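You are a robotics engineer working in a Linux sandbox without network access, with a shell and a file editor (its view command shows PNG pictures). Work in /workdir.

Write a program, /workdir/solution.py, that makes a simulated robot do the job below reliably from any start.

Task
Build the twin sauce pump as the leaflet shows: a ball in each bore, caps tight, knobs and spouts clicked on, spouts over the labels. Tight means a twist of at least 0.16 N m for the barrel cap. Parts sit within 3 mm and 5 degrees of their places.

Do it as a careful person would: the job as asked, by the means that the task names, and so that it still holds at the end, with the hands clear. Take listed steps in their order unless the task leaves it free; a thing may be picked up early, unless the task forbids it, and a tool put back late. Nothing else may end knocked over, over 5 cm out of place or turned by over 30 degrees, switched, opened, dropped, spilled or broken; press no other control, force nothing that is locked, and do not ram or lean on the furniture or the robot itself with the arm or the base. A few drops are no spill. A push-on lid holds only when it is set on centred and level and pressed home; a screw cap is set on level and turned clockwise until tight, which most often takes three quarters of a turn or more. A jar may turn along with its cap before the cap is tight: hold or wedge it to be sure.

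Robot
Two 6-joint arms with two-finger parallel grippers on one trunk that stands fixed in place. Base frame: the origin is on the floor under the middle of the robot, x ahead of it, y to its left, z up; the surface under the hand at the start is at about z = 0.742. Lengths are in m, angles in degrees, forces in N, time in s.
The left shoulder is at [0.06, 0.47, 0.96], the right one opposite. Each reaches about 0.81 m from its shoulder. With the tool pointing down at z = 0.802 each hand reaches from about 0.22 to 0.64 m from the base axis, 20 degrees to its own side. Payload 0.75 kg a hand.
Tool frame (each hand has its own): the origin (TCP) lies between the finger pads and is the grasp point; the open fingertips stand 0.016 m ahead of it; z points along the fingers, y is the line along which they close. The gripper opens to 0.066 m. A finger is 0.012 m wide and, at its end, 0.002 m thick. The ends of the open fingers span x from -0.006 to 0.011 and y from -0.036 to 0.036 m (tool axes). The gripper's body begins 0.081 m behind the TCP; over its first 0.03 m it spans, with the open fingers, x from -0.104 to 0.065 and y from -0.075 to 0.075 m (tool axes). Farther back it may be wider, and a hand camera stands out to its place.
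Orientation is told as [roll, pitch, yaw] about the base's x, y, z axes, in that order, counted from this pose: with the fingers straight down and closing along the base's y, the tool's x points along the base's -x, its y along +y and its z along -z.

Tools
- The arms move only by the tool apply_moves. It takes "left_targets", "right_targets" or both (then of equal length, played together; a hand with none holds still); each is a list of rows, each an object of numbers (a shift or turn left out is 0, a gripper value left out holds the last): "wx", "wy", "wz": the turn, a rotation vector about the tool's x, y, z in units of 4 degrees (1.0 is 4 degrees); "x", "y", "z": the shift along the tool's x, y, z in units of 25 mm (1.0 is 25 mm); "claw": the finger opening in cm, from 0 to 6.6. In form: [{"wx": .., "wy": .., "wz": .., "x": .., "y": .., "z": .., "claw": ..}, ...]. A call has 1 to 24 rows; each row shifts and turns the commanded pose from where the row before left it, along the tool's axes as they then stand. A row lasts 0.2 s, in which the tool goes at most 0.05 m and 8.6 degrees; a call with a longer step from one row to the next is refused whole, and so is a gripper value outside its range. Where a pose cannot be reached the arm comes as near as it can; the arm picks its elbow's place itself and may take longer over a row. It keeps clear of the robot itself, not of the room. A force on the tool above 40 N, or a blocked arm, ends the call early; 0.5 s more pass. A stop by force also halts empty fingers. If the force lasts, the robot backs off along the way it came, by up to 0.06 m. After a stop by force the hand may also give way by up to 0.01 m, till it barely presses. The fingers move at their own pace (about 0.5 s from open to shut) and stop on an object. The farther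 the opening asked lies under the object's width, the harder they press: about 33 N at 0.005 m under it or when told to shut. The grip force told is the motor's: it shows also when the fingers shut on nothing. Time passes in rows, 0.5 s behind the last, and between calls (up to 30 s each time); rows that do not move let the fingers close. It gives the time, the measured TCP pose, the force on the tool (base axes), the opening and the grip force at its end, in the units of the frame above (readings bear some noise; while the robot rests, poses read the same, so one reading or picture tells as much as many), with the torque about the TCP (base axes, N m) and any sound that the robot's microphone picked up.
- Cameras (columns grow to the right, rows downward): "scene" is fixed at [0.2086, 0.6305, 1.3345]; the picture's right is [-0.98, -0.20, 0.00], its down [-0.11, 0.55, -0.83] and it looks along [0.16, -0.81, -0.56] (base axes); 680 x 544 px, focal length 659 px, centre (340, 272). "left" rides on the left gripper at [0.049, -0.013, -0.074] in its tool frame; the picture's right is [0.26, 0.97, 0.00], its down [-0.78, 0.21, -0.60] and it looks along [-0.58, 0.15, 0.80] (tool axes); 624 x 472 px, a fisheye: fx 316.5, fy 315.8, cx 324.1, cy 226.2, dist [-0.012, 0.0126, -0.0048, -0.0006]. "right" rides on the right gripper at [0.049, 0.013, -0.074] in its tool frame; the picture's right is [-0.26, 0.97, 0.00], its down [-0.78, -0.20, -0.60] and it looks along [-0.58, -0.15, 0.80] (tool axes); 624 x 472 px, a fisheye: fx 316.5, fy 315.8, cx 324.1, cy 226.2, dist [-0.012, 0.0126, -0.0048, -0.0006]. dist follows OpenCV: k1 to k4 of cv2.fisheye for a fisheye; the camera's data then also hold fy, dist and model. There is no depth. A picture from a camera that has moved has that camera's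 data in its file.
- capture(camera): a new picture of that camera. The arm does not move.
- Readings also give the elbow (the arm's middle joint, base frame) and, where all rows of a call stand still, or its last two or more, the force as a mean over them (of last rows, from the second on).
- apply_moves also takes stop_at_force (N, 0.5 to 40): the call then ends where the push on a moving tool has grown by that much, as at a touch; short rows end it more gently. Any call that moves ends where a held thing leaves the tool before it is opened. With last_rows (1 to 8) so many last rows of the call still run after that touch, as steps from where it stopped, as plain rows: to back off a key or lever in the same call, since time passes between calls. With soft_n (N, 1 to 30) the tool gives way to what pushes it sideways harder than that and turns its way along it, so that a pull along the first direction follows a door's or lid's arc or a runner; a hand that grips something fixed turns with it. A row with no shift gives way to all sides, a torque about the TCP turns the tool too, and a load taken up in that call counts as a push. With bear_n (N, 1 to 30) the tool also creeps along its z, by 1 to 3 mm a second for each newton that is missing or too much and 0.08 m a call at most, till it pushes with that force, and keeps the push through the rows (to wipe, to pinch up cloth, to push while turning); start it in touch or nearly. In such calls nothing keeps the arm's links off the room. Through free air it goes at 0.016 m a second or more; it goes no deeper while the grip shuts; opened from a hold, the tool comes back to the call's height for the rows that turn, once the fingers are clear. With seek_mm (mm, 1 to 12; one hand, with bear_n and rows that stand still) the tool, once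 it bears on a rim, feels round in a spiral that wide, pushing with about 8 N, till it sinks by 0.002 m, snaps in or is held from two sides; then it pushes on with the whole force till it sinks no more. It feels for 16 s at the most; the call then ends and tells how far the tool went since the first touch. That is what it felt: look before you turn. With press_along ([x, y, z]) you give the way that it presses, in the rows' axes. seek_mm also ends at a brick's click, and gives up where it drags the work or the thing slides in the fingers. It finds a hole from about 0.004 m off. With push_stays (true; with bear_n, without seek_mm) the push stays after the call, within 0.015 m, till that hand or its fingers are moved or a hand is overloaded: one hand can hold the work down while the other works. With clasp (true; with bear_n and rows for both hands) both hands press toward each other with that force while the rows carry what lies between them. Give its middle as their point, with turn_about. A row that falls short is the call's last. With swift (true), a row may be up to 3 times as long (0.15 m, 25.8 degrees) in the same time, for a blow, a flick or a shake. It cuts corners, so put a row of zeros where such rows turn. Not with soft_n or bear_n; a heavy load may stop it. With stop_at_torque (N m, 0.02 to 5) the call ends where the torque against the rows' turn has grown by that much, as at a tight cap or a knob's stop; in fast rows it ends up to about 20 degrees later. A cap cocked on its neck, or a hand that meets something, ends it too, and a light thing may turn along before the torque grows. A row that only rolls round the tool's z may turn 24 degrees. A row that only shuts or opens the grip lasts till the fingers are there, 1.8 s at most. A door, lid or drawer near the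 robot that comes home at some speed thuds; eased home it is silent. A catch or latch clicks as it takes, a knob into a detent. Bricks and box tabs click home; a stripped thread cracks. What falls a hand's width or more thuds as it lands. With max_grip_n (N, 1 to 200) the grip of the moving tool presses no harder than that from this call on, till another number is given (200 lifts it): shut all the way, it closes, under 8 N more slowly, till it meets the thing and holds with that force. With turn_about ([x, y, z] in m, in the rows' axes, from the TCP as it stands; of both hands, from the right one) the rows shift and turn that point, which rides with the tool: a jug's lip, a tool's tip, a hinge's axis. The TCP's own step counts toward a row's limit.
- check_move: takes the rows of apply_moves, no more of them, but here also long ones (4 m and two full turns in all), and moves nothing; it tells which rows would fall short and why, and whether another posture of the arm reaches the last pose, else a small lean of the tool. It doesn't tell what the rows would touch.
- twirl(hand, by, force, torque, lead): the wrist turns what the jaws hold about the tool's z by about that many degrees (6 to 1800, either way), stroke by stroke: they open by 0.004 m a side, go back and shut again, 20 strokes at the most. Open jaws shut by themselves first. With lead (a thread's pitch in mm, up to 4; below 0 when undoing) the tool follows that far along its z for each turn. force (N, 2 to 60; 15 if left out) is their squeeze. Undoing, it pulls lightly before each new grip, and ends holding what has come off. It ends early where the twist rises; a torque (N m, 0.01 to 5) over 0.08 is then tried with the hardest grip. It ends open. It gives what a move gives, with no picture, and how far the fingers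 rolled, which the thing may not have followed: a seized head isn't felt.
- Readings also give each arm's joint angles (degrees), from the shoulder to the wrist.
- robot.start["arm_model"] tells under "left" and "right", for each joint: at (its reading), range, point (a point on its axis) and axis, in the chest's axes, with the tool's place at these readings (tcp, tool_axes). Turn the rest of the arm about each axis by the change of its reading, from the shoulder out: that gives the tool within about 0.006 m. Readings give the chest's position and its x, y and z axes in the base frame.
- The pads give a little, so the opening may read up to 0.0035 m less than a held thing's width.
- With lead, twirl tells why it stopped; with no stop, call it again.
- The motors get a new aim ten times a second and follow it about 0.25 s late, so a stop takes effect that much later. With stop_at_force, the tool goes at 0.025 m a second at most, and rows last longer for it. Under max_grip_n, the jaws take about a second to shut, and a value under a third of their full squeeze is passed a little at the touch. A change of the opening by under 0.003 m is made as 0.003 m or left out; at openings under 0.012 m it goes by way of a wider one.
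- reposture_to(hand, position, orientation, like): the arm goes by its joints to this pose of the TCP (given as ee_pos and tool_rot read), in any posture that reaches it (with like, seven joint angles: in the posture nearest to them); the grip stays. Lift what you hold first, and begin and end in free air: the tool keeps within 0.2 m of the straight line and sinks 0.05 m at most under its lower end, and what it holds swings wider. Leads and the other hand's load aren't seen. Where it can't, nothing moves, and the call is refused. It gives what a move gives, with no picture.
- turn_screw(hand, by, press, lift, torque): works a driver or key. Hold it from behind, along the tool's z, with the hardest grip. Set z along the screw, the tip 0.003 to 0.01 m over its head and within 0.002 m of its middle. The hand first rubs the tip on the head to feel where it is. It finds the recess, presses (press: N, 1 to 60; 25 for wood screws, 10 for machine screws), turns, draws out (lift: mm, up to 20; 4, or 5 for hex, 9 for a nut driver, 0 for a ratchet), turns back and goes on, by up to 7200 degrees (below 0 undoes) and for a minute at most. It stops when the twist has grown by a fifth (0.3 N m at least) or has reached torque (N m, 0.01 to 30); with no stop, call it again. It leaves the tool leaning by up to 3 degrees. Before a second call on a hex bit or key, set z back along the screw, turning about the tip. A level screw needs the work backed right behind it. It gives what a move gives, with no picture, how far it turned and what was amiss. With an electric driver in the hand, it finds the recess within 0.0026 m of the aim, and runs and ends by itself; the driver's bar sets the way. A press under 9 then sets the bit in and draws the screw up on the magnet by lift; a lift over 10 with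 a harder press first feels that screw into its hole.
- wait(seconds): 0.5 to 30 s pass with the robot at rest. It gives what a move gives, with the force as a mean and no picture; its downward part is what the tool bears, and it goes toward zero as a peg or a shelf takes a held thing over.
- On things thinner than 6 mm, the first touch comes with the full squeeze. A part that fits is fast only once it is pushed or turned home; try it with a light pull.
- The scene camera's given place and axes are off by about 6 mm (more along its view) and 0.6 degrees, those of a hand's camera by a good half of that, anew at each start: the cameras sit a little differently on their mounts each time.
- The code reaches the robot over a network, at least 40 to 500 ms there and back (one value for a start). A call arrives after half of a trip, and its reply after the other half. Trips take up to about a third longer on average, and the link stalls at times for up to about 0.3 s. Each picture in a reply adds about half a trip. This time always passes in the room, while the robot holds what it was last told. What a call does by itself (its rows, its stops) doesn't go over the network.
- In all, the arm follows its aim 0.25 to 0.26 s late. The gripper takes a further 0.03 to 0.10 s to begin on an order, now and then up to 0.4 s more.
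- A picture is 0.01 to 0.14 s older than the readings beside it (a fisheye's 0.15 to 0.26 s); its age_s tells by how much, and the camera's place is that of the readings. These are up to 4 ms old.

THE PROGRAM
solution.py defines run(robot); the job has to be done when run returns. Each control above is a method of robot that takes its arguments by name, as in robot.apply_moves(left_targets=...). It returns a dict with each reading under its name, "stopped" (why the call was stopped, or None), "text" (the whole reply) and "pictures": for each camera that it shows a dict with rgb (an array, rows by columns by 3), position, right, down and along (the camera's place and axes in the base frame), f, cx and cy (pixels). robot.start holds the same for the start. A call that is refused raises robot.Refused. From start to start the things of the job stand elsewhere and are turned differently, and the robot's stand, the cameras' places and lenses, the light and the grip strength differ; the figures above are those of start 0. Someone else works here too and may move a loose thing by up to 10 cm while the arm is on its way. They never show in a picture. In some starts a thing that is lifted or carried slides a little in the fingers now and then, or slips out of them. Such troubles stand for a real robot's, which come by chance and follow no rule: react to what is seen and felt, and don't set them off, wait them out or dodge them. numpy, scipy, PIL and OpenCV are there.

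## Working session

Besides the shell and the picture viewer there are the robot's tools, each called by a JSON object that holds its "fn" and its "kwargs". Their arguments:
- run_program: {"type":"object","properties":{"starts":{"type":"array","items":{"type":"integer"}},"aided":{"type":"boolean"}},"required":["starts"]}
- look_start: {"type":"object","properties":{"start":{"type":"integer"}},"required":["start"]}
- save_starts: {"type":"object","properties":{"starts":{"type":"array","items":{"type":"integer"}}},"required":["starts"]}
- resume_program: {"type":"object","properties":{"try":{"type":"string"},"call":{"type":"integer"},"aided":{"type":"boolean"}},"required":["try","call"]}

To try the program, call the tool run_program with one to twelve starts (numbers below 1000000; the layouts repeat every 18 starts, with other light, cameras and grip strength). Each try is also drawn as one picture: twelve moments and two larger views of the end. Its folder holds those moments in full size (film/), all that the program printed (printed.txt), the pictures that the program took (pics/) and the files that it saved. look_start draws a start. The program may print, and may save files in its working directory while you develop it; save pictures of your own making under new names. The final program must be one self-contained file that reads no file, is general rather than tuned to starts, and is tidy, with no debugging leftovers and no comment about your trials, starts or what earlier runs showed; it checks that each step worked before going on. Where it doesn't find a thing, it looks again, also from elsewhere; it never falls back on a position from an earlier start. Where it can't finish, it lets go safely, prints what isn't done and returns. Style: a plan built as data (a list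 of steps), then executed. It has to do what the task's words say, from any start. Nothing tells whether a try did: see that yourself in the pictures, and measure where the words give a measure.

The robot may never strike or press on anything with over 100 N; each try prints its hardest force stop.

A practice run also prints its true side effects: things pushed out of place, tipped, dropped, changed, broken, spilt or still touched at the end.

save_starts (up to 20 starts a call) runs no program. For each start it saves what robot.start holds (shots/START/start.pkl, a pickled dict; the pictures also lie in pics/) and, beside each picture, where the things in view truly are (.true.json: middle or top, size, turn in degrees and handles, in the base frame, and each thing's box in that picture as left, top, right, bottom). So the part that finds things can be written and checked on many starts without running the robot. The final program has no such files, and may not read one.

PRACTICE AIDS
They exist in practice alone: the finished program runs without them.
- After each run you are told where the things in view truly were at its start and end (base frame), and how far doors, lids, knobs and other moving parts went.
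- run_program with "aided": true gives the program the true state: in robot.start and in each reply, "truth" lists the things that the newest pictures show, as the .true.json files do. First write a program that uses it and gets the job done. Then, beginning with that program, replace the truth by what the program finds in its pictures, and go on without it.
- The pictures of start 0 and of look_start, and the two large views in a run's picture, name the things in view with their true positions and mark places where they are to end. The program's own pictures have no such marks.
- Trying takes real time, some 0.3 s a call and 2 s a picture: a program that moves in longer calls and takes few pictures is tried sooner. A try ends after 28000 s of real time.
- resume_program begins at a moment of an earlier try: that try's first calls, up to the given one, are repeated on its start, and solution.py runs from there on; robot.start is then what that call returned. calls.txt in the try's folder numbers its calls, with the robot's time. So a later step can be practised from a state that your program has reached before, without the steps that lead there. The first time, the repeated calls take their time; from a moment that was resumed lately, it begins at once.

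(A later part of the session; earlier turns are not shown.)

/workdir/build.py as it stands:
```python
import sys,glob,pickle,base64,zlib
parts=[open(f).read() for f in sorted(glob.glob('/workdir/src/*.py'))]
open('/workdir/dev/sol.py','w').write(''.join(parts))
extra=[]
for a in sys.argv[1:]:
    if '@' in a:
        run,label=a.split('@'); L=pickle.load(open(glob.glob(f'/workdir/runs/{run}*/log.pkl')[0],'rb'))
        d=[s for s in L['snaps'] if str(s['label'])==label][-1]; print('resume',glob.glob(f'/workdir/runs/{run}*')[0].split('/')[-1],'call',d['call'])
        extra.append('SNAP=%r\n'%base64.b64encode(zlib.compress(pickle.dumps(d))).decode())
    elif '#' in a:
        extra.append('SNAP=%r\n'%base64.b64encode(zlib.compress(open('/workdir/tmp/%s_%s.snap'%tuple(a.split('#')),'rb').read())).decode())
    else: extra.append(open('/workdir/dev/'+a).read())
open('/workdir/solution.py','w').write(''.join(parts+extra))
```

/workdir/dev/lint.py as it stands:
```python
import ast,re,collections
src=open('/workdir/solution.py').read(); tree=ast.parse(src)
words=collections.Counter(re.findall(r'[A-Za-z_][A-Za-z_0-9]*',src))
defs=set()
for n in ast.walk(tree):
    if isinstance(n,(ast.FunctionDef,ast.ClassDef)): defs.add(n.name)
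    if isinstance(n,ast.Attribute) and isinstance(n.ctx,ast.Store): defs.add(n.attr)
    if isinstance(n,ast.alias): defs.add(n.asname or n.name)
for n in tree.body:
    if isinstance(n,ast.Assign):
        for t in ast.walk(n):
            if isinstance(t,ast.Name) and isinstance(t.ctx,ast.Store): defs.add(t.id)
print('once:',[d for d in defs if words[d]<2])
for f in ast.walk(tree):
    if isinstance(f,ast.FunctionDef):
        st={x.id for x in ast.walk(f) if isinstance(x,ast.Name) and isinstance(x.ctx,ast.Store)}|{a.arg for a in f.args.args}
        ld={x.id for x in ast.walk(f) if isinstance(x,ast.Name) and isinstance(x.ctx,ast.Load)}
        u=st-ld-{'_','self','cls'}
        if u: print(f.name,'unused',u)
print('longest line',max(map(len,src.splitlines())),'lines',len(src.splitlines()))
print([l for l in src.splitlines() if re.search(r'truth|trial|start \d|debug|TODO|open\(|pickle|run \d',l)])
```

```bash
cd /workdir; cat src/f_room.py src/g_grips.py
```

```text
# ---------------------------------------------------------------------------------------------
# Keeping clear of things
# ---------------------------------------------------------------------------------------------

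def box_skin(x0, x1, y0, y1, z0, z1):
    """Points on the faces of a box that is given in mm."""
    ticks = [np.linspace(a, b, int((b - a) / 11) + 2) for a, b in ((x0, x1), (y0, y1), (z0, z1))]
    points = np.stack(np.meshgrid(*ticks), -1).reshape(-1, 3)
    return points[((points == [x0, y0, z0]) | (points == [x1, y1, z1])).any(1)] * MM


def finger_skin():
    tip, shank = np.array(FINGER_TIP), np.array(FINGER_SHANK)
    levels = [tip + share * (shank - tip) for share in np.linspace(0, 1, 9)] + [np.array(FINGER_ROOT[:4])]
    return np.vstack([level[::2] + share * (level[1::2] - level[::2]) for level in levels for share in np.linspace(0, 1, 5)])


# The fingers' rail, the camera, the motor, the housing opposite the camera, and the wrist.
HAND_SKIN = np.vstack([box_skin(-19, 19, -75, 75, -96, -71), box_skin(19, 63, -22, 22, -92, -72),
                       box_skin(-42, 20, -25, 25, -131, -84), box_skin(-105, -42, -25, 25, -135, -91),
                       box_skin(-30, 30, -30, 30, -185, -131), box_skin(-38, 38, -38, 38, -235, -185)])
FINGER_SKIN = finger_skin()


def fingers_at(tool, opening):
    return placed(tool, np.vstack([finger(FINGER_SKIN, opening, side) for side in (-1, 1)]))


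class Room:
    """What the hands must keep clear of: the table, the leaflet, posts and blocks."""

    def __init__(self, posts=(), blocks=(), leaflet=None):
        self.posts = np.array(posts).reshape(-1, 4)         # x, y, radius, top
        self.blocks = np.array(blocks).reshape(-1, 5)       # x, y, half length, half width, top
        self.leaflet = leaflet                              # the least and the greatest y that it covers

    def gaps(self, points):
        """For each point, about its distance from the nearest thing that stands on the table."""
        x, y, z = points.T[:, :, None]
        posts = self.posts[self.posts[:, 3] > z.min() - 0.04].T
        blocks = self.blocks.T
        sideways = np.hstack([np.hypot(x - posts[0], y - posts[1]) - posts[2],
                              np.maximum(np.abs(x - blocks[0]) - blocks[2], np.abs(y - blocks[1]) - blocks[3])])
        gaps = np.maximum(sideways, z - np.r_[posts[3], blocks[4]]).min(1, initial=1)
        if self.leaflet is None:
            return gaps
        before = (LEAFLET_FOOT - x) * np.cos(LEAFLET_LEAN) + z * np.sin(LEAFLET_LEAN)
        return np.minimum(gaps, np.max([before, self.leaflet[0] - y, y - self.leaflet[1], z - LEAFLET_TOP], axis=0)[:, 0])

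    def summit(self, place, reach):
        """The height of the highest post within reach of a place."""
        near = np.hypot(*(self.posts[:, :2] - place[:2]).T) < self.posts[:, 2] + reach
        return self.posts[near, 3].max(initial=0)

    def clearance(self, tool, opening):
        """The room left round the hand; its body counts as a little larger than it is."""
        body = placed(tool, HAND_SKIN)
        return min(min(self.gaps(body).min(), body[:, 2].min()) - 4 * MM, self.gaps(fingers_at(tool, opening)).min())

    def route(self, arm, goal, load=None):
        """A path of joint angles to the goal; the load is given as points in the tool frame."""
        def room_at(tool):
            carried = placed(tool, PAD[None] if load is None else load)
            return min(self.clearance(tool, arm.opening), self.gaps(carried).min(), carried[:, 2].min() - 22 * MM)

        def wanted(tool):
            return min(26 * MM, *(room - 3 * MM + 0.25 * np.linalg.norm(tool[:3, 3] - place) for room, place in ends))

        start, end = arm.wish, arm.joints_for(goal)
        ends = [(room_at(tool), tool[:3, 3]) for tool in (arm.tool_at(start), goal)]
        best = (-np.inf, None)
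        for level in (0, *np.arange(0.28, 0.56, 0.03)):
            stops = [start, arm.lifted(start, level), arm.lifted(end, level), end] if level else [start, end]
            path = [joints for a, b in zip(stops, stops[1:]) if np.abs(a - b).max() > 1e-3 for joints in arm.swing(a, b)]
            tools = [arm.tool_at(joints) for joints in path + [(a + b) / 2 for a, b in zip([start] + path, path)]]
            spare = min((room_at(tool) - wanted(tool) for tool in tools), default=0)
            if spare >= 0:
                return path or [end]
            best = max(best, (spare, path), key=lambda pair: pair[0])
        if best[0] < -15 * MM:
            raise Trouble(f"the {arm.name} arm has no free way")
        return best[1]


# ---------------------------------------------------------------------------------------------
# Choosing how to hold a part and where to put it down on the way
# ---------------------------------------------------------------------------------------------

HEADINGS = np.arange(0, 360, 15) * DEG
SUMS = np.add.outer(range(len(HEADINGS)), range(len(HEADINGS))) % len(HEADINGS)
LEANS = np.array([0, 10, -10, 18, -18, 26, -26, 33, -33, 40, -40, 46, 52]) * DEG
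OVER = 36 * MM              # the pads look at a part from this far above its top
RELAY_COST = 4              # what it counts to put a part down and take it anew


@dataclass(eq=False)
class Part:
    kind: Kind
    pose: np.ndarray
    tumbled: bool = False       # it may lie in any way
    sure: bool = False          # two searches have found it at this place
    built: bool = False

    @property
    def place(self):
        return placed(self.pose, self.kind.grip * Z)

    @property
    def middle(self):
        return placed(self.pose, self.kind.shape.middle)

    @property
    def tilt(self):
        return angle(self.pose[:3, 2], Z)

    @property
    def lying(self):
        return self.tilt > 25 * DEG

    @property
    def top(self):
        return placed(self.pose, self.kind.shape.skin)[:, 2].max()


@dataclass
class Move:
    """A way for an arm to take a part and to bring it to a pose."""
    cost: float
    arm: Arm = None
    taking: np.ndarray = None       # the tool's poses
    setting: np.ndarray = None


def cheapest(moves):
    return min(moves, key=lambda move: move.cost, default=Move(np.inf))


def gape(kind, beside=6 * MM):
    return min(kind.width + 2 * beside * (0.7 if kind is BALL else 1), WIDEST)


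def strain(lean, cant=0.0):
    """What it counts to lean the hand along its heading, and to cant it sideways."""
    return (lean / (24 * DEG)) ** 2 + (cant / (12 * DEG)) ** 2


def effort(arm, room, kind, tool, rise):
    """How awkward it is to hold a part at a tool pose and to rise from there; inf if it is impossible."""
    joints = arm.joints_for(tool)
    slack = min(arm.slack(tool), arm.slack(raised(tool, rise)))
    if slack < 0 or fingers_at(tool, gape(kind))[:, 2].min() < -1 * MM:
        return np.inf
    clearance = min(room.clearance(tool, gape(kind)), room.clearance(raised(tool, rise), gape(kind, 15 * MM)) - 2 * MM)
    if clearance < -6 * MM:
        return np.inf
    shortfalls = (12 - clearance / MM) / 6, (3 - clearance / MM) / 1.5, (12 - slack / DEG) / 12, (52 - joints[2] / DEG) / 16
    return np.square(np.maximum(shortfalls, 0)).sum() + np.abs(joints[[3, 5]]) @ [0.3, 0.1]


class Site:
    """A place to take a part from or to bring it to. Its frame lies where the pads hold the part."""

    def __init__(self, room, kind, frame, rise, part=None):
        self.room, self.kind, self.frame, self.rise, self.part = room, kind, frame, rise, part
        cants = [0, 11, -11] if kind is BALL else [0, 14, -14, 20, -20, 26, -26] if part and part.lying else [0]
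        self.slants = sorted(((lean, cant * DEG) for lean in LEANS for cant in cants), key=lambda slant: strain(*slant))
        self.known = {}

    @classmethod
    def of(cls, room, part, rise=0):
        axis = part.pose[:3, 2]
        axes = turn(np.arctan2(-axis[1], -axis[0]) * Z) if part.lying else part.pose[:3, :3]
        return cls(room, part.kind, pose(part.place, axes), max(rise, part.top + OVER - part.place[2]), part)

    @classmethod
    def finest(cls, room, part, arms):
        """The site of a loose part. Where a round one is hard to get at, the headings in between are tried too."""
        site = cls.of(room, part)
        if part.kind is SPOUT or part.lying or site.easiest(arms).cost < RELAY_COST:
            return site
        others = [cls.of(room, replace(part, pose=part.pose @ spun(share * HEADINGS[1] * Z))) for share in (1 / 3, 2 / 3)]
        return min([site] + others, key=lambda site: site.easiest(arms).cost)

    def tool(self, index, lean, cant=0.0):
        slanted = spun(HEADINGS[index % len(HEADINGS)] * Z) @ spun(cant * X) @ pointing(np.zeros(3), 0, lean)
        return self.frame @ slanted @ pose(-HOLD)

    def misfit(self, tool):
        """0 where the jaws meet the part squarely on its round sides and pass it freely on their way down."""
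        if self.part is None or (self.kind is not SPOUT and not self.part.lying):
            return 0
        if abs(tool[:3, 1] @ self.part.pose[:3, 2]) > np.sin(6.5 * DEG):
            return np.inf
        swept = np.vstack([fingers_at(raised(tool, lift), gape(self.kind, 5.5 * MM)) for lift in np.arange(0, 40, 5) * MM])
        gap = self.kind.shape.gap(placed(inverse(self.part.pose), swept))
        return max(3 - gap / (1.5 * MM), 0) ** 2 if gap > 1 * MM else np.inf

    def efforts(self, arm, lean, cant=0.0):
        """The effort of a grip with this slant, for each heading."""
        if (arm, lean, cant) not in self.known:
            tools = [self.tool(k, lean, cant) for k in range(len(HEADINGS))]
            efforts = [effort(arm, self.room, self.kind, tool, self.rise) for tool in tools]
            self.known[arm, lean, cant] = np.array([cost + self.misfit(tool) if cost < np.inf else cost
                                                    for tool, cost in zip(tools, efforts)])
        return self.known[arm, lean, cant]

    def easiest(self, arms):
        """The easiest grip."""
        best = Move(np.inf)
        for slant in self.slants:
            for arm in arms:
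                if strain(*slant) < best.cost:
                    efforts = self.efforts(arm, *slant)
                    best = cheapest([best, Move(strain(*slant) + efforts.min(), arm, self.tool(efforts.argmin(), *slant))])
        return best


def carries(arms, start, end, turns=range(len(HEADINGS)), bound=np.inf):
    """The easiest way from one site to another for each turn about the vertical, as far as it matters."""
    moves = [Move(np.inf)] * len(HEADINGS)
    for slant in start.slants:
        for arm in arms:
            limit = min(bound, RELAY_COST / 4 + min(moves[k].cost for k in turns)) - strain(*slant)
            if limit <= 0 or start.efforts(arm, *slant).min() >= limit:
                continue
            costs = strain(*slant) + start.efforts(arm, *slant)[:, None] + end.efforts(arm, *slant)[SUMS]
            for k in turns:
                first = costs[:, k].argmin()
                if costs[first, k] < moves[k].cost:
                    moves[k] = Move(costs[first, k], arm, start.tool(first, *slant), end.tool(first + k, *slant))
    return moves


def direct(arms, start, end):
    """The easiest way from one site to another in one grip. A ball may be turned over on the way."""
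    if start.kind is BALL:
        grips = [(start.easiest([arm]), end.easiest([arm])) for arm in arms]
        return cheapest(replace(first, cost=first.cost + last.cost, setting=last.taking) for first, last in grips)
    return cheapest(carries(arms, start, end, [0]) if start.kind is SPOUT else carries(arms, start, end))


def relay(arms, start, spots, onward):
    """The first leg of the easiest way by one of the spots; onward gives a spot's cost for each turn."""
    best = Move(np.inf)
    for spot in spots:
        moves = carries(arms, start, spot, bound=best.cost - RELAY_COST)
        if cheapest(moves).cost < np.inf:
            best = cheapest([best] + [replace(move, cost=move.cost + RELAY_COST + rest) for move, rest in zip(moves, onward(spot))])
    return best


def onward_to(arms, end):
    def costs(spot):
        moves = carries(arms, spot, end)
        return [moves[-k].cost if end.kind is SPOUT else cheapest(moves).cost for k in range(len(HEADINGS))]
    return costs


def righting(arms, start, spots, onward):
    """The easiest way to take a lying part and to put it down tipped up far enough. Its turn there is chance."""
    tilt = start.part.tilt
    change, moves = min(tilt, np.clip(tilt - start.kind.steady, 60 * DEG, 90 * DEG)), {spot: Move(np.inf) for spot in spots}
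    for first, sign in ((0, 1), (len(HEADINGS) // 2, -1)):
        for lean in LEANS[np.abs(LEANS - sign * change / 2) < 16 * DEG]:
            other = lean - sign * change
            for arm in arms:
                taking = start.efforts(arm, lean)[first] + ((lean + other) / (20 * DEG)) ** 2
                for spot in spots:
                    if taking < moves[spot].cost:
                        costs = taking + spot.efforts(arm, other)
                        move = Move(costs.min(), arm, start.tool(first, lean), spot.tool(costs.argmin(), other))
                        moves[spot] = cheapest([moves[spot], move])
    best = Move(np.inf)
    for spot in sorted(spots, key=lambda spot: moves[spot].cost):
        if moves[spot].cost < best.cost:
            best = cheapest([best, replace(moves[spot], cost=moves[spot].cost + np.minimum(onward(spot), 8).mean())])
    return best


def onward_to_righting(arms):
    return lambda spot: np.min([spot.efforts(arm, 40 * DEG) for arm in arms], axis=0) + 3


def longest_stroke(arms, site):
    """The arm, the lean and the headings (as indices, clockwise) with which a cap is best turned."""
    best = (np.inf, None, 0, [])
    for lean in LEANS:
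        for arm in arms:
            if strain(lean) >= best[0]:
                continue
            efforts = site.efforts(arm, lean)
            joints = [arm.joints_for(site.tool(k, lean)) for k in range(len(HEADINGS))]
            for first in np.flatnonzero(efforts < np.inf):
                stroke = [first]
                while len(stroke) < 22:
                    here, following = stroke[-1], (stroke[-1] - 1) % len(HEADINGS)
                    if efforts[following] == np.inf or np.abs(joints[following] - joints[here]).max() > 40 * DEG:
                        break
                    stroke.append(following)
                    cost = strain(lean) + efforts[stroke].max() + 16 / (len(stroke) - 1)
                    if cost < best[0]:
                        best = (cost, arm, lean, list(stroke))
    return best[1:]
```

```bash
cd /workdir; python3 build.py; cmp solution.py dev/sol.py && cp solution.py tmp/solution_046.py && rm -rf tmp/src_046 && cp -r src tmp/src_046; python3 dev/lint.py; grep -n "open(\|pickle\|truth" solution.py
```

```text
once: []
longest line 136 lines 2121
[]
```

{"fn": "run_program", "kwargs": {"starts": [300,301,302,303,304,305,306,307,308,309,310,311]}}

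```text
start 300: the program ran to its end; ended at 1993 s after 1006 calls; force stops 0; side effects: none; picture: runs/046_start300/film.png
truly, at the start (base frame, m): valve ball middle [0.525, -0.014, 0.749], turned -156.0 degrees; valve ball middle [0.321, 0.15, 0.749], turned -17.0 degrees; plunger middle [0.57, 0.355, 0.815], turned 90.0 degrees; return spring middle [0.439, -0.018, 0.76], turned -93.0 degrees; portion collar middle [0.44, 0.29, 0.748], turned -160.0 degrees; valve ball middle [0.291, -0.017, 0.749], turned 19.0 degrees; valve ball middle [0.252, -0.001, 0.747], turned 138.0 degrees; plunger middle [0.57, -0.135, 0.815], turned 90.0 degrees; return spring middle [0.482, -0.141, 0.76], turned -27.0 degrees; portion collar middle [0.534, -0.191, 0.748], turned -62.0 degrees; barrel cap middle [0.305, 0.065, 0.75], turned 111.0 degrees; plunger knob middle [0.368, 0.343, 0.754], turned 176.0 degrees; spout middle [0.343, 0.278, 0.754], turned 118.0 degrees; barrel cap middle [0.338, -0.136, 0.75], turned 77.0 degrees; plunger knob middle [0.472, -0.194, 0.754], turned -154.0 degrees; spout middle [0.367, -0.045, 0.754], turned -64.0 degrees
truly, at the end (base frame, m): plunger middle [0.473, 0.161, 0.833], turned 74.0 degrees; return spring middle [0.472, 0.161, 0.851], turned -107.0 degrees; portion collar middle [0.473, 0.161, 0.875], turned -178.0 degrees; plunger middle [0.472, 0.061, 0.833], turned 105.0 degrees; return spring middle [0.473, 0.061, 0.851], turned 76.0 degrees; portion collar middle [0.472, 0.061, 0.875], turned 43.0 degrees; barrel cap middle [0.473, 0.161, 0.825], turned 140.0 degrees; plunger knob middle [0.473, 0.161, 0.897], turned 161.0 degrees; spout middle [0.413, 0.162, 0.802], turned -90.0 degrees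; barrel cap middle [0.472, 0.061, 0.825], turned 77.0 degrees; plunger knob middle [0.472, 0.061, 0.897], turned -81.0 degrees; spout middle [0.411, 0.062, 0.802], turned -91.0 degrees; juice beaker middle [0.335, -0.338, 0.778], turned 90.0 degrees; juice beaker middle [0.415, -0.338, 0.778], turned 90.0 degrees; juice beaker middle [0.335, -0.258, 0.778], turned 90.0 degrees; juice beaker middle [0.415, -0.258, 0.778], turned 90.0 degrees
The pump is built.

start 301: the program ran to its end; ended at 1545 s after 960 calls; force stops 0; side effects: none; picture: runs/046_start301/film.png
truly, at the start (base frame, m): valve ball middle [0.483, 0.308, 0.749], turned -10.0 degrees; valve ball middle [0.228, 0.317, 0.749], turned 59.0 degrees; plunger middle [0.52, 0.305, 0.815], turned 90.0 degrees; return spring middle [0.576, 0.321, 0.76], turned 111.0 degrees; portion collar middle [0.54, 0.133, 0.748], turned 151.0 degrees; valve ball middle [0.413, -0.059, 0.749], turned 84.0 degrees; valve ball middle [0.319, -0.004, 0.749], turned -103.0 degrees; plunger middle [0.52, -0.185, 0.815], turned 90.0 degrees; return spring middle [0.586, -0.221, 0.76], turned -3.0 degrees; portion collar middle [0.436, -0.246, 0.747], turned -68.0 degrees; barrel cap middle [0.512, 0.068, 0.75], turned -74.0 degrees; plunger knob middle [0.43, 0.204, 0.754], turned -87.0 degrees; spout middle [0.519, -0.028, 0.754], turned -110.0 degrees; barrel cap middle [0.421, -0.128, 0.75], turned -101.0 degrees; plunger knob middle [0.32, -0.125, 0.754], turned -115.0 degrees; spout middle [0.261, 0.071, 0.754], turned 64.0 degrees
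truly, at the end (base frame, m): plunger middle [0.424, 0.107, 0.833], turned 58.0 degrees; return spring middle [0.423, 0.107, 0.851], turned 63.0 degrees; portion collar middle [0.424, 0.107, 0.875], turned 134.0 degrees; plunger middle [0.421, 0.008, 0.833], turned 116.0 degrees; return spring middle [0.42, 0.006, 0.851], turned 58.0 degrees; portion collar middle [0.42, 0.007, 0.875], turned 95.0 degrees; barrel cap middle [0.423, 0.107, 0.825], turned -61.0 degrees; plunger knob middle [0.424, 0.107, 0.897], turned -90.0 degrees; spout middle [0.359, 0.008, 0.802], turned -91.0 degrees; barrel cap middle [0.42, 0.007, 0.825], turned -86.0 degrees; plunger knob middle [0.421, 0.008, 0.897], turned -163.0 degrees; spout middle [0.362, 0.109, 0.802], turned -91.0 degrees; juice beaker middle [0.285, -0.388, 0.778], turned 90.0 degrees; juice beaker middle [0.365, -0.388, 0.778], turned 90.0 degrees; juice beaker middle [0.285, -0.308, 0.778], turned 90.0 degrees; juice beaker middle [0.365, -0.308, 0.778], turned 90.0 degrees
The pump is built.

start 302: the program ran to its end; ended at 1543 s after 946 calls; force stops 0; side effects: none; picture: runs/046_start302/film.png
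truly, at the start (base frame, m): valve ball middle [0.542, -0.028, 0.749], turned 39.0 degrees; valve ball middle [0.322, 0.048, 0.749], turned 139.0 degrees; plunger middle [0.52, 0.305, 0.815], turned 90.0 degrees; return spring middle [0.326, 0.258, 0.76], turned -55.0 degrees; portion collar middle [0.394, 0.323, 0.748], turned -140.0 degrees; valve ball middle [0.281, -0.069, 0.749], turned -49.0 degrees; valve ball middle [0.321, -0.057, 0.749], turned 15.0 degrees; plunger middle [0.52, -0.185, 0.815], turned 90.0 degrees; return spring middle [0.428, -0.065, 0.76], turned 5.0 degrees; portion collar middle [0.294, -0.113, 0.748], turned 175.0 degrees; barrel cap middle [0.419, 0.222, 0.75], turned -154.0 degrees; plunger knob middle [0.245, 0.177, 0.754], turned 69.0 degrees; spout middle [0.666, 0.288, 0.754], turned 59.0 degrees; barrel cap middle [0.513, 0.044, 0.75], turned -98.0 degrees; plunger knob middle [0.259, 0.0, 0.754], turned -45.0 degrees; spout middle [0.33, -0.197, 0.754], turned 96.0 degrees
truly, at the end (base frame, m): plunger middle [0.423, 0.112, 0.833], turned 61.0 degrees; return spring middle [0.422, 0.113, 0.851], turned -52.0 degrees; portion collar middle [0.423, 0.112, 0.875], turned -155.0 degrees; plunger middle [0.424, 0.012, 0.833], turned 120.0 degrees; return spring middle [0.424, 0.013, 0.851], turned 22.0 degrees; portion collar middle [0.424, 0.012, 0.875], turned -139.0 degrees; barrel cap middle [0.423, 0.112, 0.825], turned -165.0 degrees; plunger knob middle [0.423, 0.112, 0.897], turned -171.0 degrees; spout middle [0.362, 0.112, 0.802], turned -90.0 degrees; barrel cap middle [0.424, 0.012, 0.825], turned -83.0 degrees; plunger knob middle [0.424, 0.012, 0.897], turned 30.0 degrees; spout middle [0.363, 0.012,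 0.802], turned -89.0 degrees; juice beaker middle [0.285, -0.388, 0.778], turned 90.0 degrees; juice beaker middle [0.365, -0.388, 0.778], turned 90.0 degrees; juice beaker middle [0.285, -0.308, 0.778], turned 90.0 degrees; juice beaker middle [0.365, -0.308, 0.778], turned 90.0 degrees
The pump is built.

start 303: the program ran to its end; ended at 1626 s after 983 calls; force stops 0; side effects: none; picture: runs/046_start303/film.png
truly, at the start (base frame, m): valve ball middle [0.34, 0.101, 0.749], turned 35.0 degrees; valve ball middle [0.364, 0.293, 0.749], turned 50.0 degrees; plunger middle [0.57, 0.355, 0.815], turned 90.0 degrees; return spring middle [0.381, 0.226, 0.76], turned -168.0 degrees; portion collar middle [0.445, 0.298, 0.748], turned -29.0 degrees; valve ball middle [0.308, 0.009, 0.749], turned 166.0 degrees; valve ball middle [0.316, -0.037, 0.749], turned -6.0 degrees; plunger middle [0.57, -0.135, 0.815], turned 90.0 degrees; return spring middle [0.27, 0.032, 0.76], turned -33.0 degrees; portion collar middle [0.403, -0.201, 0.748], turned 50.0 degrees; barrel cap middle [0.481, -0.044, 0.75], turned -27.0 degrees; plunger knob middle [0.431, 0.391, 0.754], turned 170.0 degrees; spout middle [0.573, 0.196, 0.754], turned 64.0 degrees; barrel cap middle [0.28, 0.104, 0.75], turned 169.0 degrees; plunger knob middle [0.354, 0.154, 0.754], turned 11.0 degrees; spout middle [0.286, 0.214, 0.754], turned -103.0 degrees
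truly, at the end (base frame, m): return spring middle [0.472, 0.162, 0.851], turned -138.0 degrees; portion collar middle [0.473, 0.162, 0.875], turned -30.0 degrees; plunger middle [0.472, 0.062, 0.833], turned 118.0 degrees; return spring middle [0.472, 0.063, 0.851], turned 41.0 degrees; portion collar middle [0.472, 0.062, 0.875], turned -158.0 degrees; barrel cap middle [0.473, 0.162, 0.825], turned -12.0 degrees; plunger knob middle [0.473, 0.162, 0.897], turned 155.0 degrees; spout middle [0.411, 0.062, 0.802], turned -90.0 degrees; barrel cap middle [0.472, 0.062, 0.825], turned 171.0 degrees; plunger knob middle [0.472, 0.062, 0.897], turned -63.0 degrees; spout middle [0.412, 0.163, 0.802], turned -90.0 degrees; juice beaker middle [0.335, -0.338, 0.778], turned 90.0 degrees; juice beaker middle [0.415, -0.338, 0.778], turned 90.0 degrees; juice beaker middle [0.335, -0.258, 0.778], turned 90.0 degrees; juice beaker middle [0.415, -0.258, 0.778], turned 90.0 degrees; beaker basket middle [0.445, -0.51, 0.772], turned -90.0 degrees
The pump is built.

start 304: the program ran to its end; ended at 1548 s after 963 calls; force stops 0; side effects: none; picture: runs/046_start304/film.png
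truly, at the start (base frame, m): valve ball middle [0.312, 0.206, 0.749], turned 10.0 degrees; valve ball middle [0.516, -0.086, 0.749], turned -26.0 degrees; plunger middle [0.52, 0.255, 0.815], turned 90.0 degrees; return spring middle [0.31, 0.271, 0.76], turned 23.0 degrees; portion collar middle [0.261, 0.284, 0.748], turned 18.0 degrees; valve ball middle [0.452, -0.157, 0.749], turned 11.0 degrees; valve ball middle [0.499, 0.098, 0.749], turned -71.0 degrees; plunger middle [0.52, -0.235, 0.815], turned 90.0 degrees; return spring middle [0.255, -0.274, 0.76], turned -83.0 degrees; portion collar middle [0.378, -0.126, 0.748], turned -119.0 degrees; barrel cap middle [0.292, -0.026, 0.75], turned -109.0 degrees; plunger knob middle [0.307, 0.093, 0.754], turned 99.0 degrees; spout middle [0.231, 0.047, 0.753], turned 154.0 degrees; barrel cap middle [0.321, -0.191, 0.75], turned -16.0 degrees; plunger knob middle [0.412, -0.246, 0.754], turned 39.0 degrees; spout middle [0.248, -0.133, 0.754], turned -45.0 degrees
truly, at the end (base frame, m): plunger middle [0.423, 0.059, 0.833], turned 59.0 degrees; return spring middle [0.423, 0.06, 0.851], turned 7.0 degrees; portion collar middle [0.422, 0.059, 0.875], turned -103.0 degrees; plunger middle [0.422, -0.04, 0.833], turned 103.0 degrees; return spring middle [0.423, -0.041, 0.851], turned 156.0 degrees; portion collar middle [0.422, -0.04, 0.875], turned -179.0 degrees; barrel cap middle [0.422, 0.06, 0.825], turned -111.0 degrees; plunger knob middle [0.423, 0.059, 0.897], turned 98.0 degrees; spout middle [0.361, 0.06, 0.802], turned -91.0 degrees; barrel cap middle [0.421, -0.04, 0.825], turned -17.0 degrees; plunger knob middle [0.422, -0.04, 0.897], turned 99.0 degrees; spout middle [0.361, -0.04,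 0.802], turned -91.0 degrees; juice beaker middle [0.285, -0.438, 0.778], turned 90.0 degrees; juice beaker middle [0.285, -0.358, 0.778], turned 90.0 degrees; juice beaker middle [0.365, -0.438, 0.778], turned 90.0 degrees; juice beaker middle [0.365, -0.358, 0.778], turned 90.0 degrees
The pump is built.

start 305: the program ran to its end; ended at 1886 s after 1074 calls; force stops 0; side effects: none; picture: runs/046_start305/film.png
truly, at the start (base frame, m): valve ball middle [0.499, 0.278, 0.749], turned -179.0 degrees; valve ball middle [0.492, 0.184, 0.749], turned 140.0 degrees; plunger middle [0.57, 0.255, 0.815], turned 90.0 degrees; return spring middle [0.577, -0.013, 0.76], turned -45.0 degrees; portion collar middle [0.461, 0.228, 0.748], turned -111.0 degrees; valve ball middle [0.531, -0.04, 0.749], turned 174.0 degrees; valve ball middle [0.427, -0.114, 0.749], turned -102.0 degrees; plunger middle [0.57, -0.235, 0.815], turned 90.0 degrees; return spring middle [0.449, -0.146, 0.76], turned 137.0 degrees; portion collar middle [0.343, -0.269, 0.748], turned -99.0 degrees; barrel cap middle [0.566, 0.061, 0.75], turned -160.0 degrees; plunger knob middle [0.392, 0.177, 0.754], turned -108.0 degrees; spout middle [0.302, 0.081, 0.754], turned -153.0 degrees; barrel cap middle [0.357, -0.13, 0.75], turned -4.0 degrees; plunger knob middle [0.501, -0.207, 0.754], turned 30.0 degrees; spout middle [0.307, -0.024, 0.754], turned -139.0 degrees
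truly, at the end (base frame, m): plunger middle [0.473, 0.057, 0.833], turned 73.0 degrees; return spring middle [0.474, 0.058, 0.851], turned -44.0 degrees; portion collar middle [0.473, 0.057, 0.875], turned -125.0 degrees; plunger middle [0.47, -0.043, 0.833], turned 103.0 degrees; return spring middle [0.47, -0.043, 0.851], turned 136.0 degrees; portion collar middle [0.47, -0.043, 0.875], turned 110.0 degrees; barrel cap middle [0.473, 0.057, 0.825], turned -177.0 degrees; plunger knob middle [0.473, 0.057, 0.897], turned -110.0 degrees; spout middle [0.412, 0.06, 0.802], turned -95.0 degrees; barrel cap middle [0.47, -0.043, 0.825], turned -33.0 degrees; plunger knob middle [0.47, -0.043, 0.897], turned 117.0 degrees; spout middle [0.409, -0.041, 0.802], turned -91.0 degrees; juice beaker middle [0.335, -0.438, 0.778], turned 90.0 degrees; juice beaker middle [0.335, -0.358, 0.778], turned 90.0 degrees; juice beaker middle [0.415, -0.438, 0.778], turned 90.0 degrees; juice beaker middle [0.415, -0.358, 0.778], turned 90.0 degrees
Trouble with 'put on the spring at x = 25, y = -50 mm': the spring sits askew in the fingers
The pump is built.

start 306: the program ran to its end; ended at 1452 s after 966 calls; force stops 0; side effects: none; picture: runs/046_start306/film.png
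truly, at the start (base frame, m): valve ball middle [0.321, 0.178, 0.749], turned -19.0 degrees; valve ball middle [0.617, -0.178, 0.749], turned 89.0 degrees; plunger middle [0.57, 0.155, 0.815], turned 90.0 degrees; return spring middle [0.398, 0.113, 0.76], turned 58.0 degrees; portion collar middle [0.298, -0.031, 0.748], turned 19.0 degrees; valve ball middle [0.508, 0.088, 0.749], turned 154.0 degrees; valve ball middle [0.343, -0.026, 0.749], turned 22.0 degrees; plunger middle [0.57, -0.335, 0.815], turned 90.0 degrees; return spring middle [0.609, -0.267, 0.76], turned 130.0 degrees; portion collar middle [0.47, -0.239, 0.748], turned 120.0 degrees; barrel cap middle [0.561, -0.053, 0.75], turned 80.0 degrees; plunger knob middle [0.338, -0.14, 0.754], turned -64.0 degrees; spout middle [0.339, 0.094, 0.754], turned -85.0 degrees; barrel cap middle [0.415, -0.348, 0.75], turned -5.0 degrees; plunger knob middle [0.348, -0.232, 0.754], turned 13.0 degrees; spout middle [0.293, -0.215, 0.754], turned 5.0 degrees
truly, at the end (base frame, m): plunger middle [0.47, -0.043, 0.833], turned 77.0 degrees; return spring middle [0.469, -0.043, 0.851], turned -45.0 degrees; portion collar middle [0.469, -0.043, 0.875], turned 7.0 degrees; plunger middle [0.468, -0.143, 0.833], turned 106.0 degrees; return spring middle [0.47, -0.143, 0.851], turned 175.0 degrees; portion collar middle [0.468, -0.143, 0.875], turned 45.0 degrees; barrel cap middle [0.469, -0.043, 0.825], turned 60.0 degrees; plunger knob middle [0.47, -0.043, 0.897], turned -33.0 degrees; spout middle [0.409, -0.042, 0.802], turned -91.0 degrees; barrel cap middle [0.469, -0.143, 0.825], turned -20.0 degrees; plunger knob middle [0.468, -0.143, 0.897], turned 13.0 degrees; spout middle [0.408, -0.142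, 0.802], turned -91.0 degrees; juice beaker middle [0.335, -0.458, 0.778], turned 90.0 degrees; juice beaker middle [0.335, -0.538, 0.778], turned 90.0 degrees; juice beaker middle [0.415, -0.458, 0.778], turned 90.0 degrees; juice beaker middle [0.415, -0.538, 0.778], turned 90.0 degrees
The pump is built.

start 307: the program ran to its end; ended at 1570 s after 920 calls; force stops 0; side effects: none; picture: runs/046_start307/film.png
truly, at the start (base frame, m): valve ball middle [0.433, 0.308, 0.749], turned 163.0 degrees; valve ball middle [0.495, 0.086, 0.749], turned -60.0 degrees; plunger middle [0.52, 0.255, 0.815], turned 90.0 degrees; return spring middle [0.381, 0.155, 0.76], turned -91.0 degrees; portion collar middle [0.62, 0.273, 0.748], turned -95.0 degrees; valve ball middle [0.495, -0.036, 0.749], turned 85.0 degrees; valve ball middle [0.404, -0.232, 0.749], turned -165.0 degrees; plunger middle [0.52, -0.235, 0.815], turned 90.0 degrees; return spring middle [0.558, -0.059, 0.76], turned 27.0 degrees; portion collar middle [0.426, -0.176, 0.748], turned 151.0 degrees; barrel cap middle [0.337, 0.221, 0.75], turned 5.0 degrees; plunger knob middle [0.258, 0.115, 0.754], turned 116.0 degrees; spout middle [0.289, -0.048, 0.754], turned 28.0 degrees; barrel cap middle [0.611, -0.283, 0.75], turned 138.0 degrees; plunger knob middle [0.314, -0.144, 0.754], turned 180.0 degrees; spout middle [0.257, -0.217, 0.754], turned 180.0 degrees
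truly, at the end (base frame, m): plunger middle [0.421, 0.064, 0.833], turned 62.0 degrees; return spring middle [0.42, 0.065, 0.851], turned -105.0 degrees; portion collar middle [0.42, 0.064, 0.875], turned -137.0 degrees; plunger middle [0.424, -0.036, 0.833], turned 128.0 degrees; return spring middle [0.424, -0.035, 0.851], turned 29.0 degrees; portion collar middle [0.424, -0.036, 0.875], turned 170.0 degrees; barrel cap middle [0.42, 0.064, 0.825], turned -5.0 degrees; plunger knob middle [0.421, 0.064, 0.897], turned -137.0 degrees; spout middle [0.359, 0.062, 0.802], turned -88.0 degrees; barrel cap middle [0.424, -0.036, 0.825], turned -160.0 degrees; plunger knob middle [0.424, -0.036, 0.897], turned -178.0 degrees; spout middle [0.363, -0.038, 0.802], turned -88.0 degrees; juice beaker middle [0.285, -0.438, 0.778], turned 90.0 degrees; juice beaker middle [0.285, -0.358, 0.778], turned 90.0 degrees; juice beaker middle [0.365, -0.438, 0.778], turned 90.0 degrees; juice beaker middle [0.365, -0.358, 0.778], turned 90.0 degrees
The pump is built.

start 308: the program ran to its end; ended at 1783 s after 953 calls; force stops 0; side effects: none; picture: runs/046_start308/film.png
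truly, at the start (base frame, m): valve ball middle [0.383, 0.358, 0.749], turned -102.0 degrees; valve ball middle [0.321, 0.172, 0.749], turned -111.0 degrees; plunger middle [0.52, 0.305, 0.815], turned 90.0 degrees; return spring middle [0.531, 0.004, 0.76], turned -128.0 degrees; portion collar middle [0.338, -0.078, 0.748], turned 122.0 degrees; valve ball middle [0.356, -0.069, 0.749], turned 75.0 degrees; valve ball middle [0.281, -0.184, 0.749], turned 179.0 degrees; plunger middle [0.52, -0.185, 0.815], turned 90.0 degrees; return spring middle [0.503, 0.061, 0.76], turned -19.0 degrees; portion collar middle [0.449, -0.07, 0.748], turned 79.0 degrees; barrel cap middle [0.605, 0.315, 0.75], turned 7.0 degrees; plunger knob middle [0.308, 0.099, 0.754], turned -172.0 degrees; spout middle [0.248, 0.176, 0.754], turned 90.0 degrees; barrel cap middle [0.312, 0.267, 0.75], turned 138.0 degrees; plunger knob middle [0.285, 0.024, 0.754], turned 154.0 degrees; spout middle [0.252, -0.053, 0.754], turned 36.0 degrees
truly, at the end (base frame, m): return spring middle [0.424, 0.016, 0.851], turned -138.0 degrees; portion collar middle [0.42, 0.116, 0.875], turned 137.0 degrees; plunger middle [0.423, 0.015, 0.833], turned 121.0 degrees; return spring middle [0.42, 0.116, 0.851], turned 14.0 degrees; portion collar middle [0.423, 0.016, 0.875], turned 97.0 degrees; barrel cap middle [0.42, 0.116, 0.825], turned 54.0 degrees; plunger knob middle [0.42, 0.115, 0.897], turned -64.0 degrees; spout middle [0.359, 0.114, 0.802], turned -88.0 degrees; barrel cap middle [0.423, 0.016, 0.825], turned -24.0 degrees; plunger knob middle [0.423, 0.015, 0.897], turned 140.0 degrees; spout middle [0.362, 0.014, 0.802], turned -88.0 degrees; juice beaker middle [0.285, -0.388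, 0.778], turned 90.0 degrees; juice beaker middle [0.365, -0.388, 0.778], turned 90.0 degrees; juice beaker middle [0.285, -0.308, 0.778], turned 90.0 degrees; juice beaker middle [0.365, -0.308, 0.778], turned 90.0 degrees; juice beaker middle [0.445, -0.388, 0.778], turned 90.0 degrees
The pump is built.

start 309: the program ran to its end; ended at 1359 s after 880 calls; force stops 0; side effects: none; picture: runs/046_start309/film.png
truly, at the start (base frame, m): valve ball middle [0.433, 0.171, 0.749], turned 63.0 degrees; valve ball middle [0.306, 0.162, 0.749], turned -72.0 degrees; plunger middle [0.47, 0.255, 0.815], turned 90.0 degrees; return spring middle [0.222, 0.183, 0.76], turned -100.0 degrees; portion collar middle [0.242, 0.088, 0.748], turned -112.0 degrees; valve ball middle [0.53, -0.168, 0.749], turned -169.0 degrees; valve ball middle [0.461, -0.281, 0.749], turned 142.0 degrees; plunger middle [0.47, -0.235, 0.815], turned 90.0 degrees; return spring middle [0.397, -0.186, 0.76], turned -71.0 degrees; portion collar middle [0.257, -0.229, 0.748], turned 145.0 degrees; barrel cap middle [0.471, 0.057, 0.75], turned -103.0 degrees; plunger knob middle [0.346, -0.144, 0.754], turned -134.0 degrees; spout middle [0.479, -0.043, 0.754], turned -85.0 degrees; barrel cap middle [0.223, 0.028, 0.75], turned 75.0 degrees; plunger knob middle [0.27, -0.142, 0.754], turned 175.0 degrees; spout middle [0.377, -0.267, 0.754], turned 84.0 degrees
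truly, at the end (base frame, m): plunger middle [0.375, 0.061, 0.833], turned 60.0 degrees; return spring middle [0.375, 0.06, 0.851], turned -91.0 degrees; portion collar middle [0.375, 0.06, 0.875], turned -7.0 degrees; plunger middle [0.375, -0.039, 0.833], turned 120.0 degrees; return spring middle [0.374, -0.04, 0.851], turned -53.0 degrees; portion collar middle [0.375, -0.039, 0.875], turned 40.0 degrees; barrel cap middle [0.375, 0.06, 0.825], turned -118.0 degrees; plunger knob middle [0.375, -0.039, 0.897], turned -134.0 degrees; spout middle [0.314, 0.06, 0.802], turned -90.0 degrees; barrel cap middle [0.375, -0.04, 0.825], turned -144.0 degrees; plunger knob middle [0.375, 0.061, 0.897], turned 54.0 degrees; spout middle [0.314, -0.04, 0.802], turned -90.0 degrees; juice beaker middle [0.235, -0.438, 0.778], turned 90.0 degrees; juice beaker middle [0.315, -0.438, 0.778], turned 90.0 degrees; juice beaker middle [0.235, -0.358, 0.778], turned 90.0 degrees; juice beaker middle [0.315, -0.358, 0.778], turned 90.0 degrees
The pump is built.

start 310: the program ran to its end; ended at 1686 s after 962 calls; force stops 0; side effects: none; picture: runs/046_start310/film.png
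truly, at the start (base frame, m): valve ball middle [0.548, -0.121, 0.749], turned -162.0 degrees; valve ball middle [0.298, 0.164, 0.749], turned -81.0 degrees; plunger middle [0.52, 0.205, 0.815], turned 90.0 degrees; return spring middle [0.408, 0.104, 0.76], turned 115.0 degrees; portion collar middle [0.209, -0.063, 0.747], turned 149.0 degrees; valve ball middle [0.449, -0.16, 0.749], turned -120.0 degrees; valve ball middle [0.363, -0.321, 0.749], turned -160.0 degrees; plunger middle [0.52, -0.285, 0.815], turned 90.0 degrees; return spring middle [0.309, -0.259, 0.76], turned -97.0 degrees; portion collar middle [0.397, -0.268, 0.748], turned -46.0 degrees; barrel cap middle [0.247, 0.116, 0.75], turned -174.0 degrees; plunger knob middle [0.292, -0.093, 0.754], turned -156.0 degrees; spout middle [0.26, 0.023, 0.754], turned 165.0 degrees; barrel cap middle [0.257, -0.191, 0.75], turned -71.0 degrees; plunger knob middle [0.586, -0.319, 0.754], turned 44.0 degrees; spout middle [0.36, -0.191, 0.754], turned 24.0 degrees
truly, at the end (base frame, m): plunger middle [0.422, 0.013, 0.833], turned 76.0 degrees; return spring middle [0.421, 0.012, 0.851], turned 114.0 degrees; portion collar middle [0.422, 0.012, 0.875], turned 29.0 degrees; plunger middle [0.423, -0.087, 0.833], turned 122.0 degrees; return spring middle [0.423, -0.088, 0.851], turned -98.0 degrees; portion collar middle [0.423, -0.088, 0.875], turned -24.0 degrees; barrel cap middle [0.422, 0.012, 0.825], turned -62.0 degrees; plunger knob middle [0.422, 0.013, 0.897], turned -153.0 degrees; spout middle [0.361, 0.012, 0.802], turned -89.0 degrees; barrel cap middle [0.423, -0.088, 0.825], turned -176.0 degrees; plunger knob middle [0.423, -0.087, 0.897], turned 75.0 degrees; spout middle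 [0.362, -0.088, 0.802], turned -89.0 degrees; juice beaker middle [0.285, -0.408, 0.778], turned 90.0 degrees; juice beaker middle [0.285, -0.488, 0.778], turned 90.0 degrees; juice beaker middle [0.365, -0.408, 0.778], turned 90.0 degrees; juice beaker middle [0.365, -0.488, 0.778], turned 90.0 degrees
The pump is built.

start 311: the program ran to its end; ended at 1783 s after 1087 calls; force stops 0; side effects: none; picture: runs/046_start311/film.png
truly, at the start (base frame, m): valve ball middle [0.668, 0.284, 0.749], turned 135.0 degrees; valve ball middle [0.342, 0.221, 0.749], turned 5.0 degrees; plunger middle [0.62, 0.305, 0.815], turned 90.0 degrees; return spring middle [0.413, 0.178, 0.76], turned -53.0 degrees; portion collar middle [0.61, 0.063, 0.748], turned 45.0 degrees; valve ball middle [0.533, 0.223, 0.749], turned 157.0 degrees; valve ball middle [0.328, -0.046, 0.749], turned -49.0 degrees; plunger middle [0.62, -0.185, 0.815], turned 90.0 degrees; return spring middle [0.368, -0.251, 0.759], turned 170.0 degrees; portion collar middle [0.469, -0.164, 0.748], turned -108.0 degrees; barrel cap middle [0.647, 0.142, 0.75], turned -178.0 degrees; plunger knob middle [0.4, -0.047, 0.754], turned -22.0 degrees; spout middle [0.317, 0.088, 0.753], turned 175.0 degrees; barrel cap middle [0.338, -0.101, 0.75], turned -2.0 degrees; plunger knob middle [0.385, 0.081, 0.754], turned 174.0 degrees; spout middle [0.486, 0.287, 0.754], turned -1.0 degrees
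truly, at the end (base frame, m): plunger middle [0.518, 0.109, 0.833], turned 61.0 degrees; return spring middle [0.519, 0.109, 0.851], turned -47.0 degrees; portion collar middle [0.518, 0.109, 0.875], turned -46.0 degrees; plunger middle [0.519, 0.01, 0.833], turned 107.0 degrees; return spring middle [0.52, 0.01, 0.851], turned -59.0 degrees; portion collar middle [0.519, 0.01, 0.875], turned 3.0 degrees; barrel cap middle [0.519, 0.109, 0.825], turned 166.0 degrees; plunger knob middle [0.519, 0.01, 0.897], turned -36.0 degrees; spout middle [0.458, 0.009, 0.802], turned -89.0 degrees; barrel cap middle [0.519, 0.009, 0.825], turned 14.0 degrees; plunger knob middle [0.518, 0.109, 0.897], turned 159.0 degrees; spout middle [0.458, 0.109, 0.802], turned -89.0 degrees; juice beaker middle [0.385, -0.388, 0.778], turned 90.0 degrees; juice beaker middle [0.385, -0.308, 0.778], turned 90.0 degrees; juice beaker middle [0.465, -0.388, 0.778], turned 90.0 degrees; juice beaker middle [0.465, -0.308, 0.778], turned 90.0 degrees
The pump is built.
```

```bash
cd /workdir/runs/046_start305; ls; ls film; ls pics | wc -l; head -c 900 calls.txt; echo; sed -n 500,503p calls.txt | cut -c1-600; ls pics | sed -n 55,62p; cat pics/$(ls pics | grep json | sed -n 32p) | head -c 700
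```

```text
calls.txt
film
film.png
pics
printed.txt
solution.py
00_0s.png
01_49s.png
02_103s.png
03_193s.png
04_305s.png
05_473s.png
06_654s.png
07_852s.png
08_1054s.png
09_1297s.png
10_1596s.png
11_1886s.png
256
1 3.1 s apply_moves
2 5.1 s apply_moves
3 5.4 s capture
4 7.9 s apply_moves
5 8.2 s capture
6 11.7 s apply_moves
7 12.0 s capture
8 15.3 s apply_moves
9 15.7 s capture
10 18.7 s apply_moves
11 19.0 s capture
12 22.2 s apply_moves
13 22.5 s capture
14 25.0 s apply_moves
15 25.3 s capture
16 31.2 s apply_moves
17 32.8 s apply_moves
18 33.2 s capture
19 36.5 s apply_moves
20 36.7 s capture
21 41.5 s apply_moves
22 41.7 s capture
23 45.3 s apply_moves
24 45.6 s capture
25 48.6 s apply_moves
26 48.9 s capture
27 51.6 s apply_moves
28 51.9 s capture
29 55.1 s apply_moves
30 55.4 s capture
31 58.2 s apply_moves
32 58.4 s capture
33 63.0 s apply_moves
34 66.5 s apply_moves
35 66.8 s capture
36 69.5 s apply_moves
37 69.8 s capture
38 73.2 s apply_moves
39 73.4 s capture
40 76.7 s apply_moves
41 77.0 s capture
42 80.1 s apply_moves
43 80.4 s capture
44 83.7 s apply_moves
45 84.0 s capture
46 86.4 
500 921.9 s apply_moves
501 923.1 s apply_moves
502 924.5 s apply_moves
503 925.7 s apply_moves
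069_right.json
069_right.png
072_right.json
072_right.png
075_right.json
075_right.png
077_right.json
077_right.png
{"position": [0.5026, -0.2345, 1.0576], "right": [0.0765, 0.9969, 0.0221], "down": [0.7674, -0.073, 0.637], "along": [0.6366, -0.0318, -0.7706], "f": 316.5, "cx": 324.1, "cy": 226.2, "fy": 315.8, "dist": [-0.012, 0.0126, -0.0048, -0.0006], "model": "fisheye", "age_s": 0.211}
```

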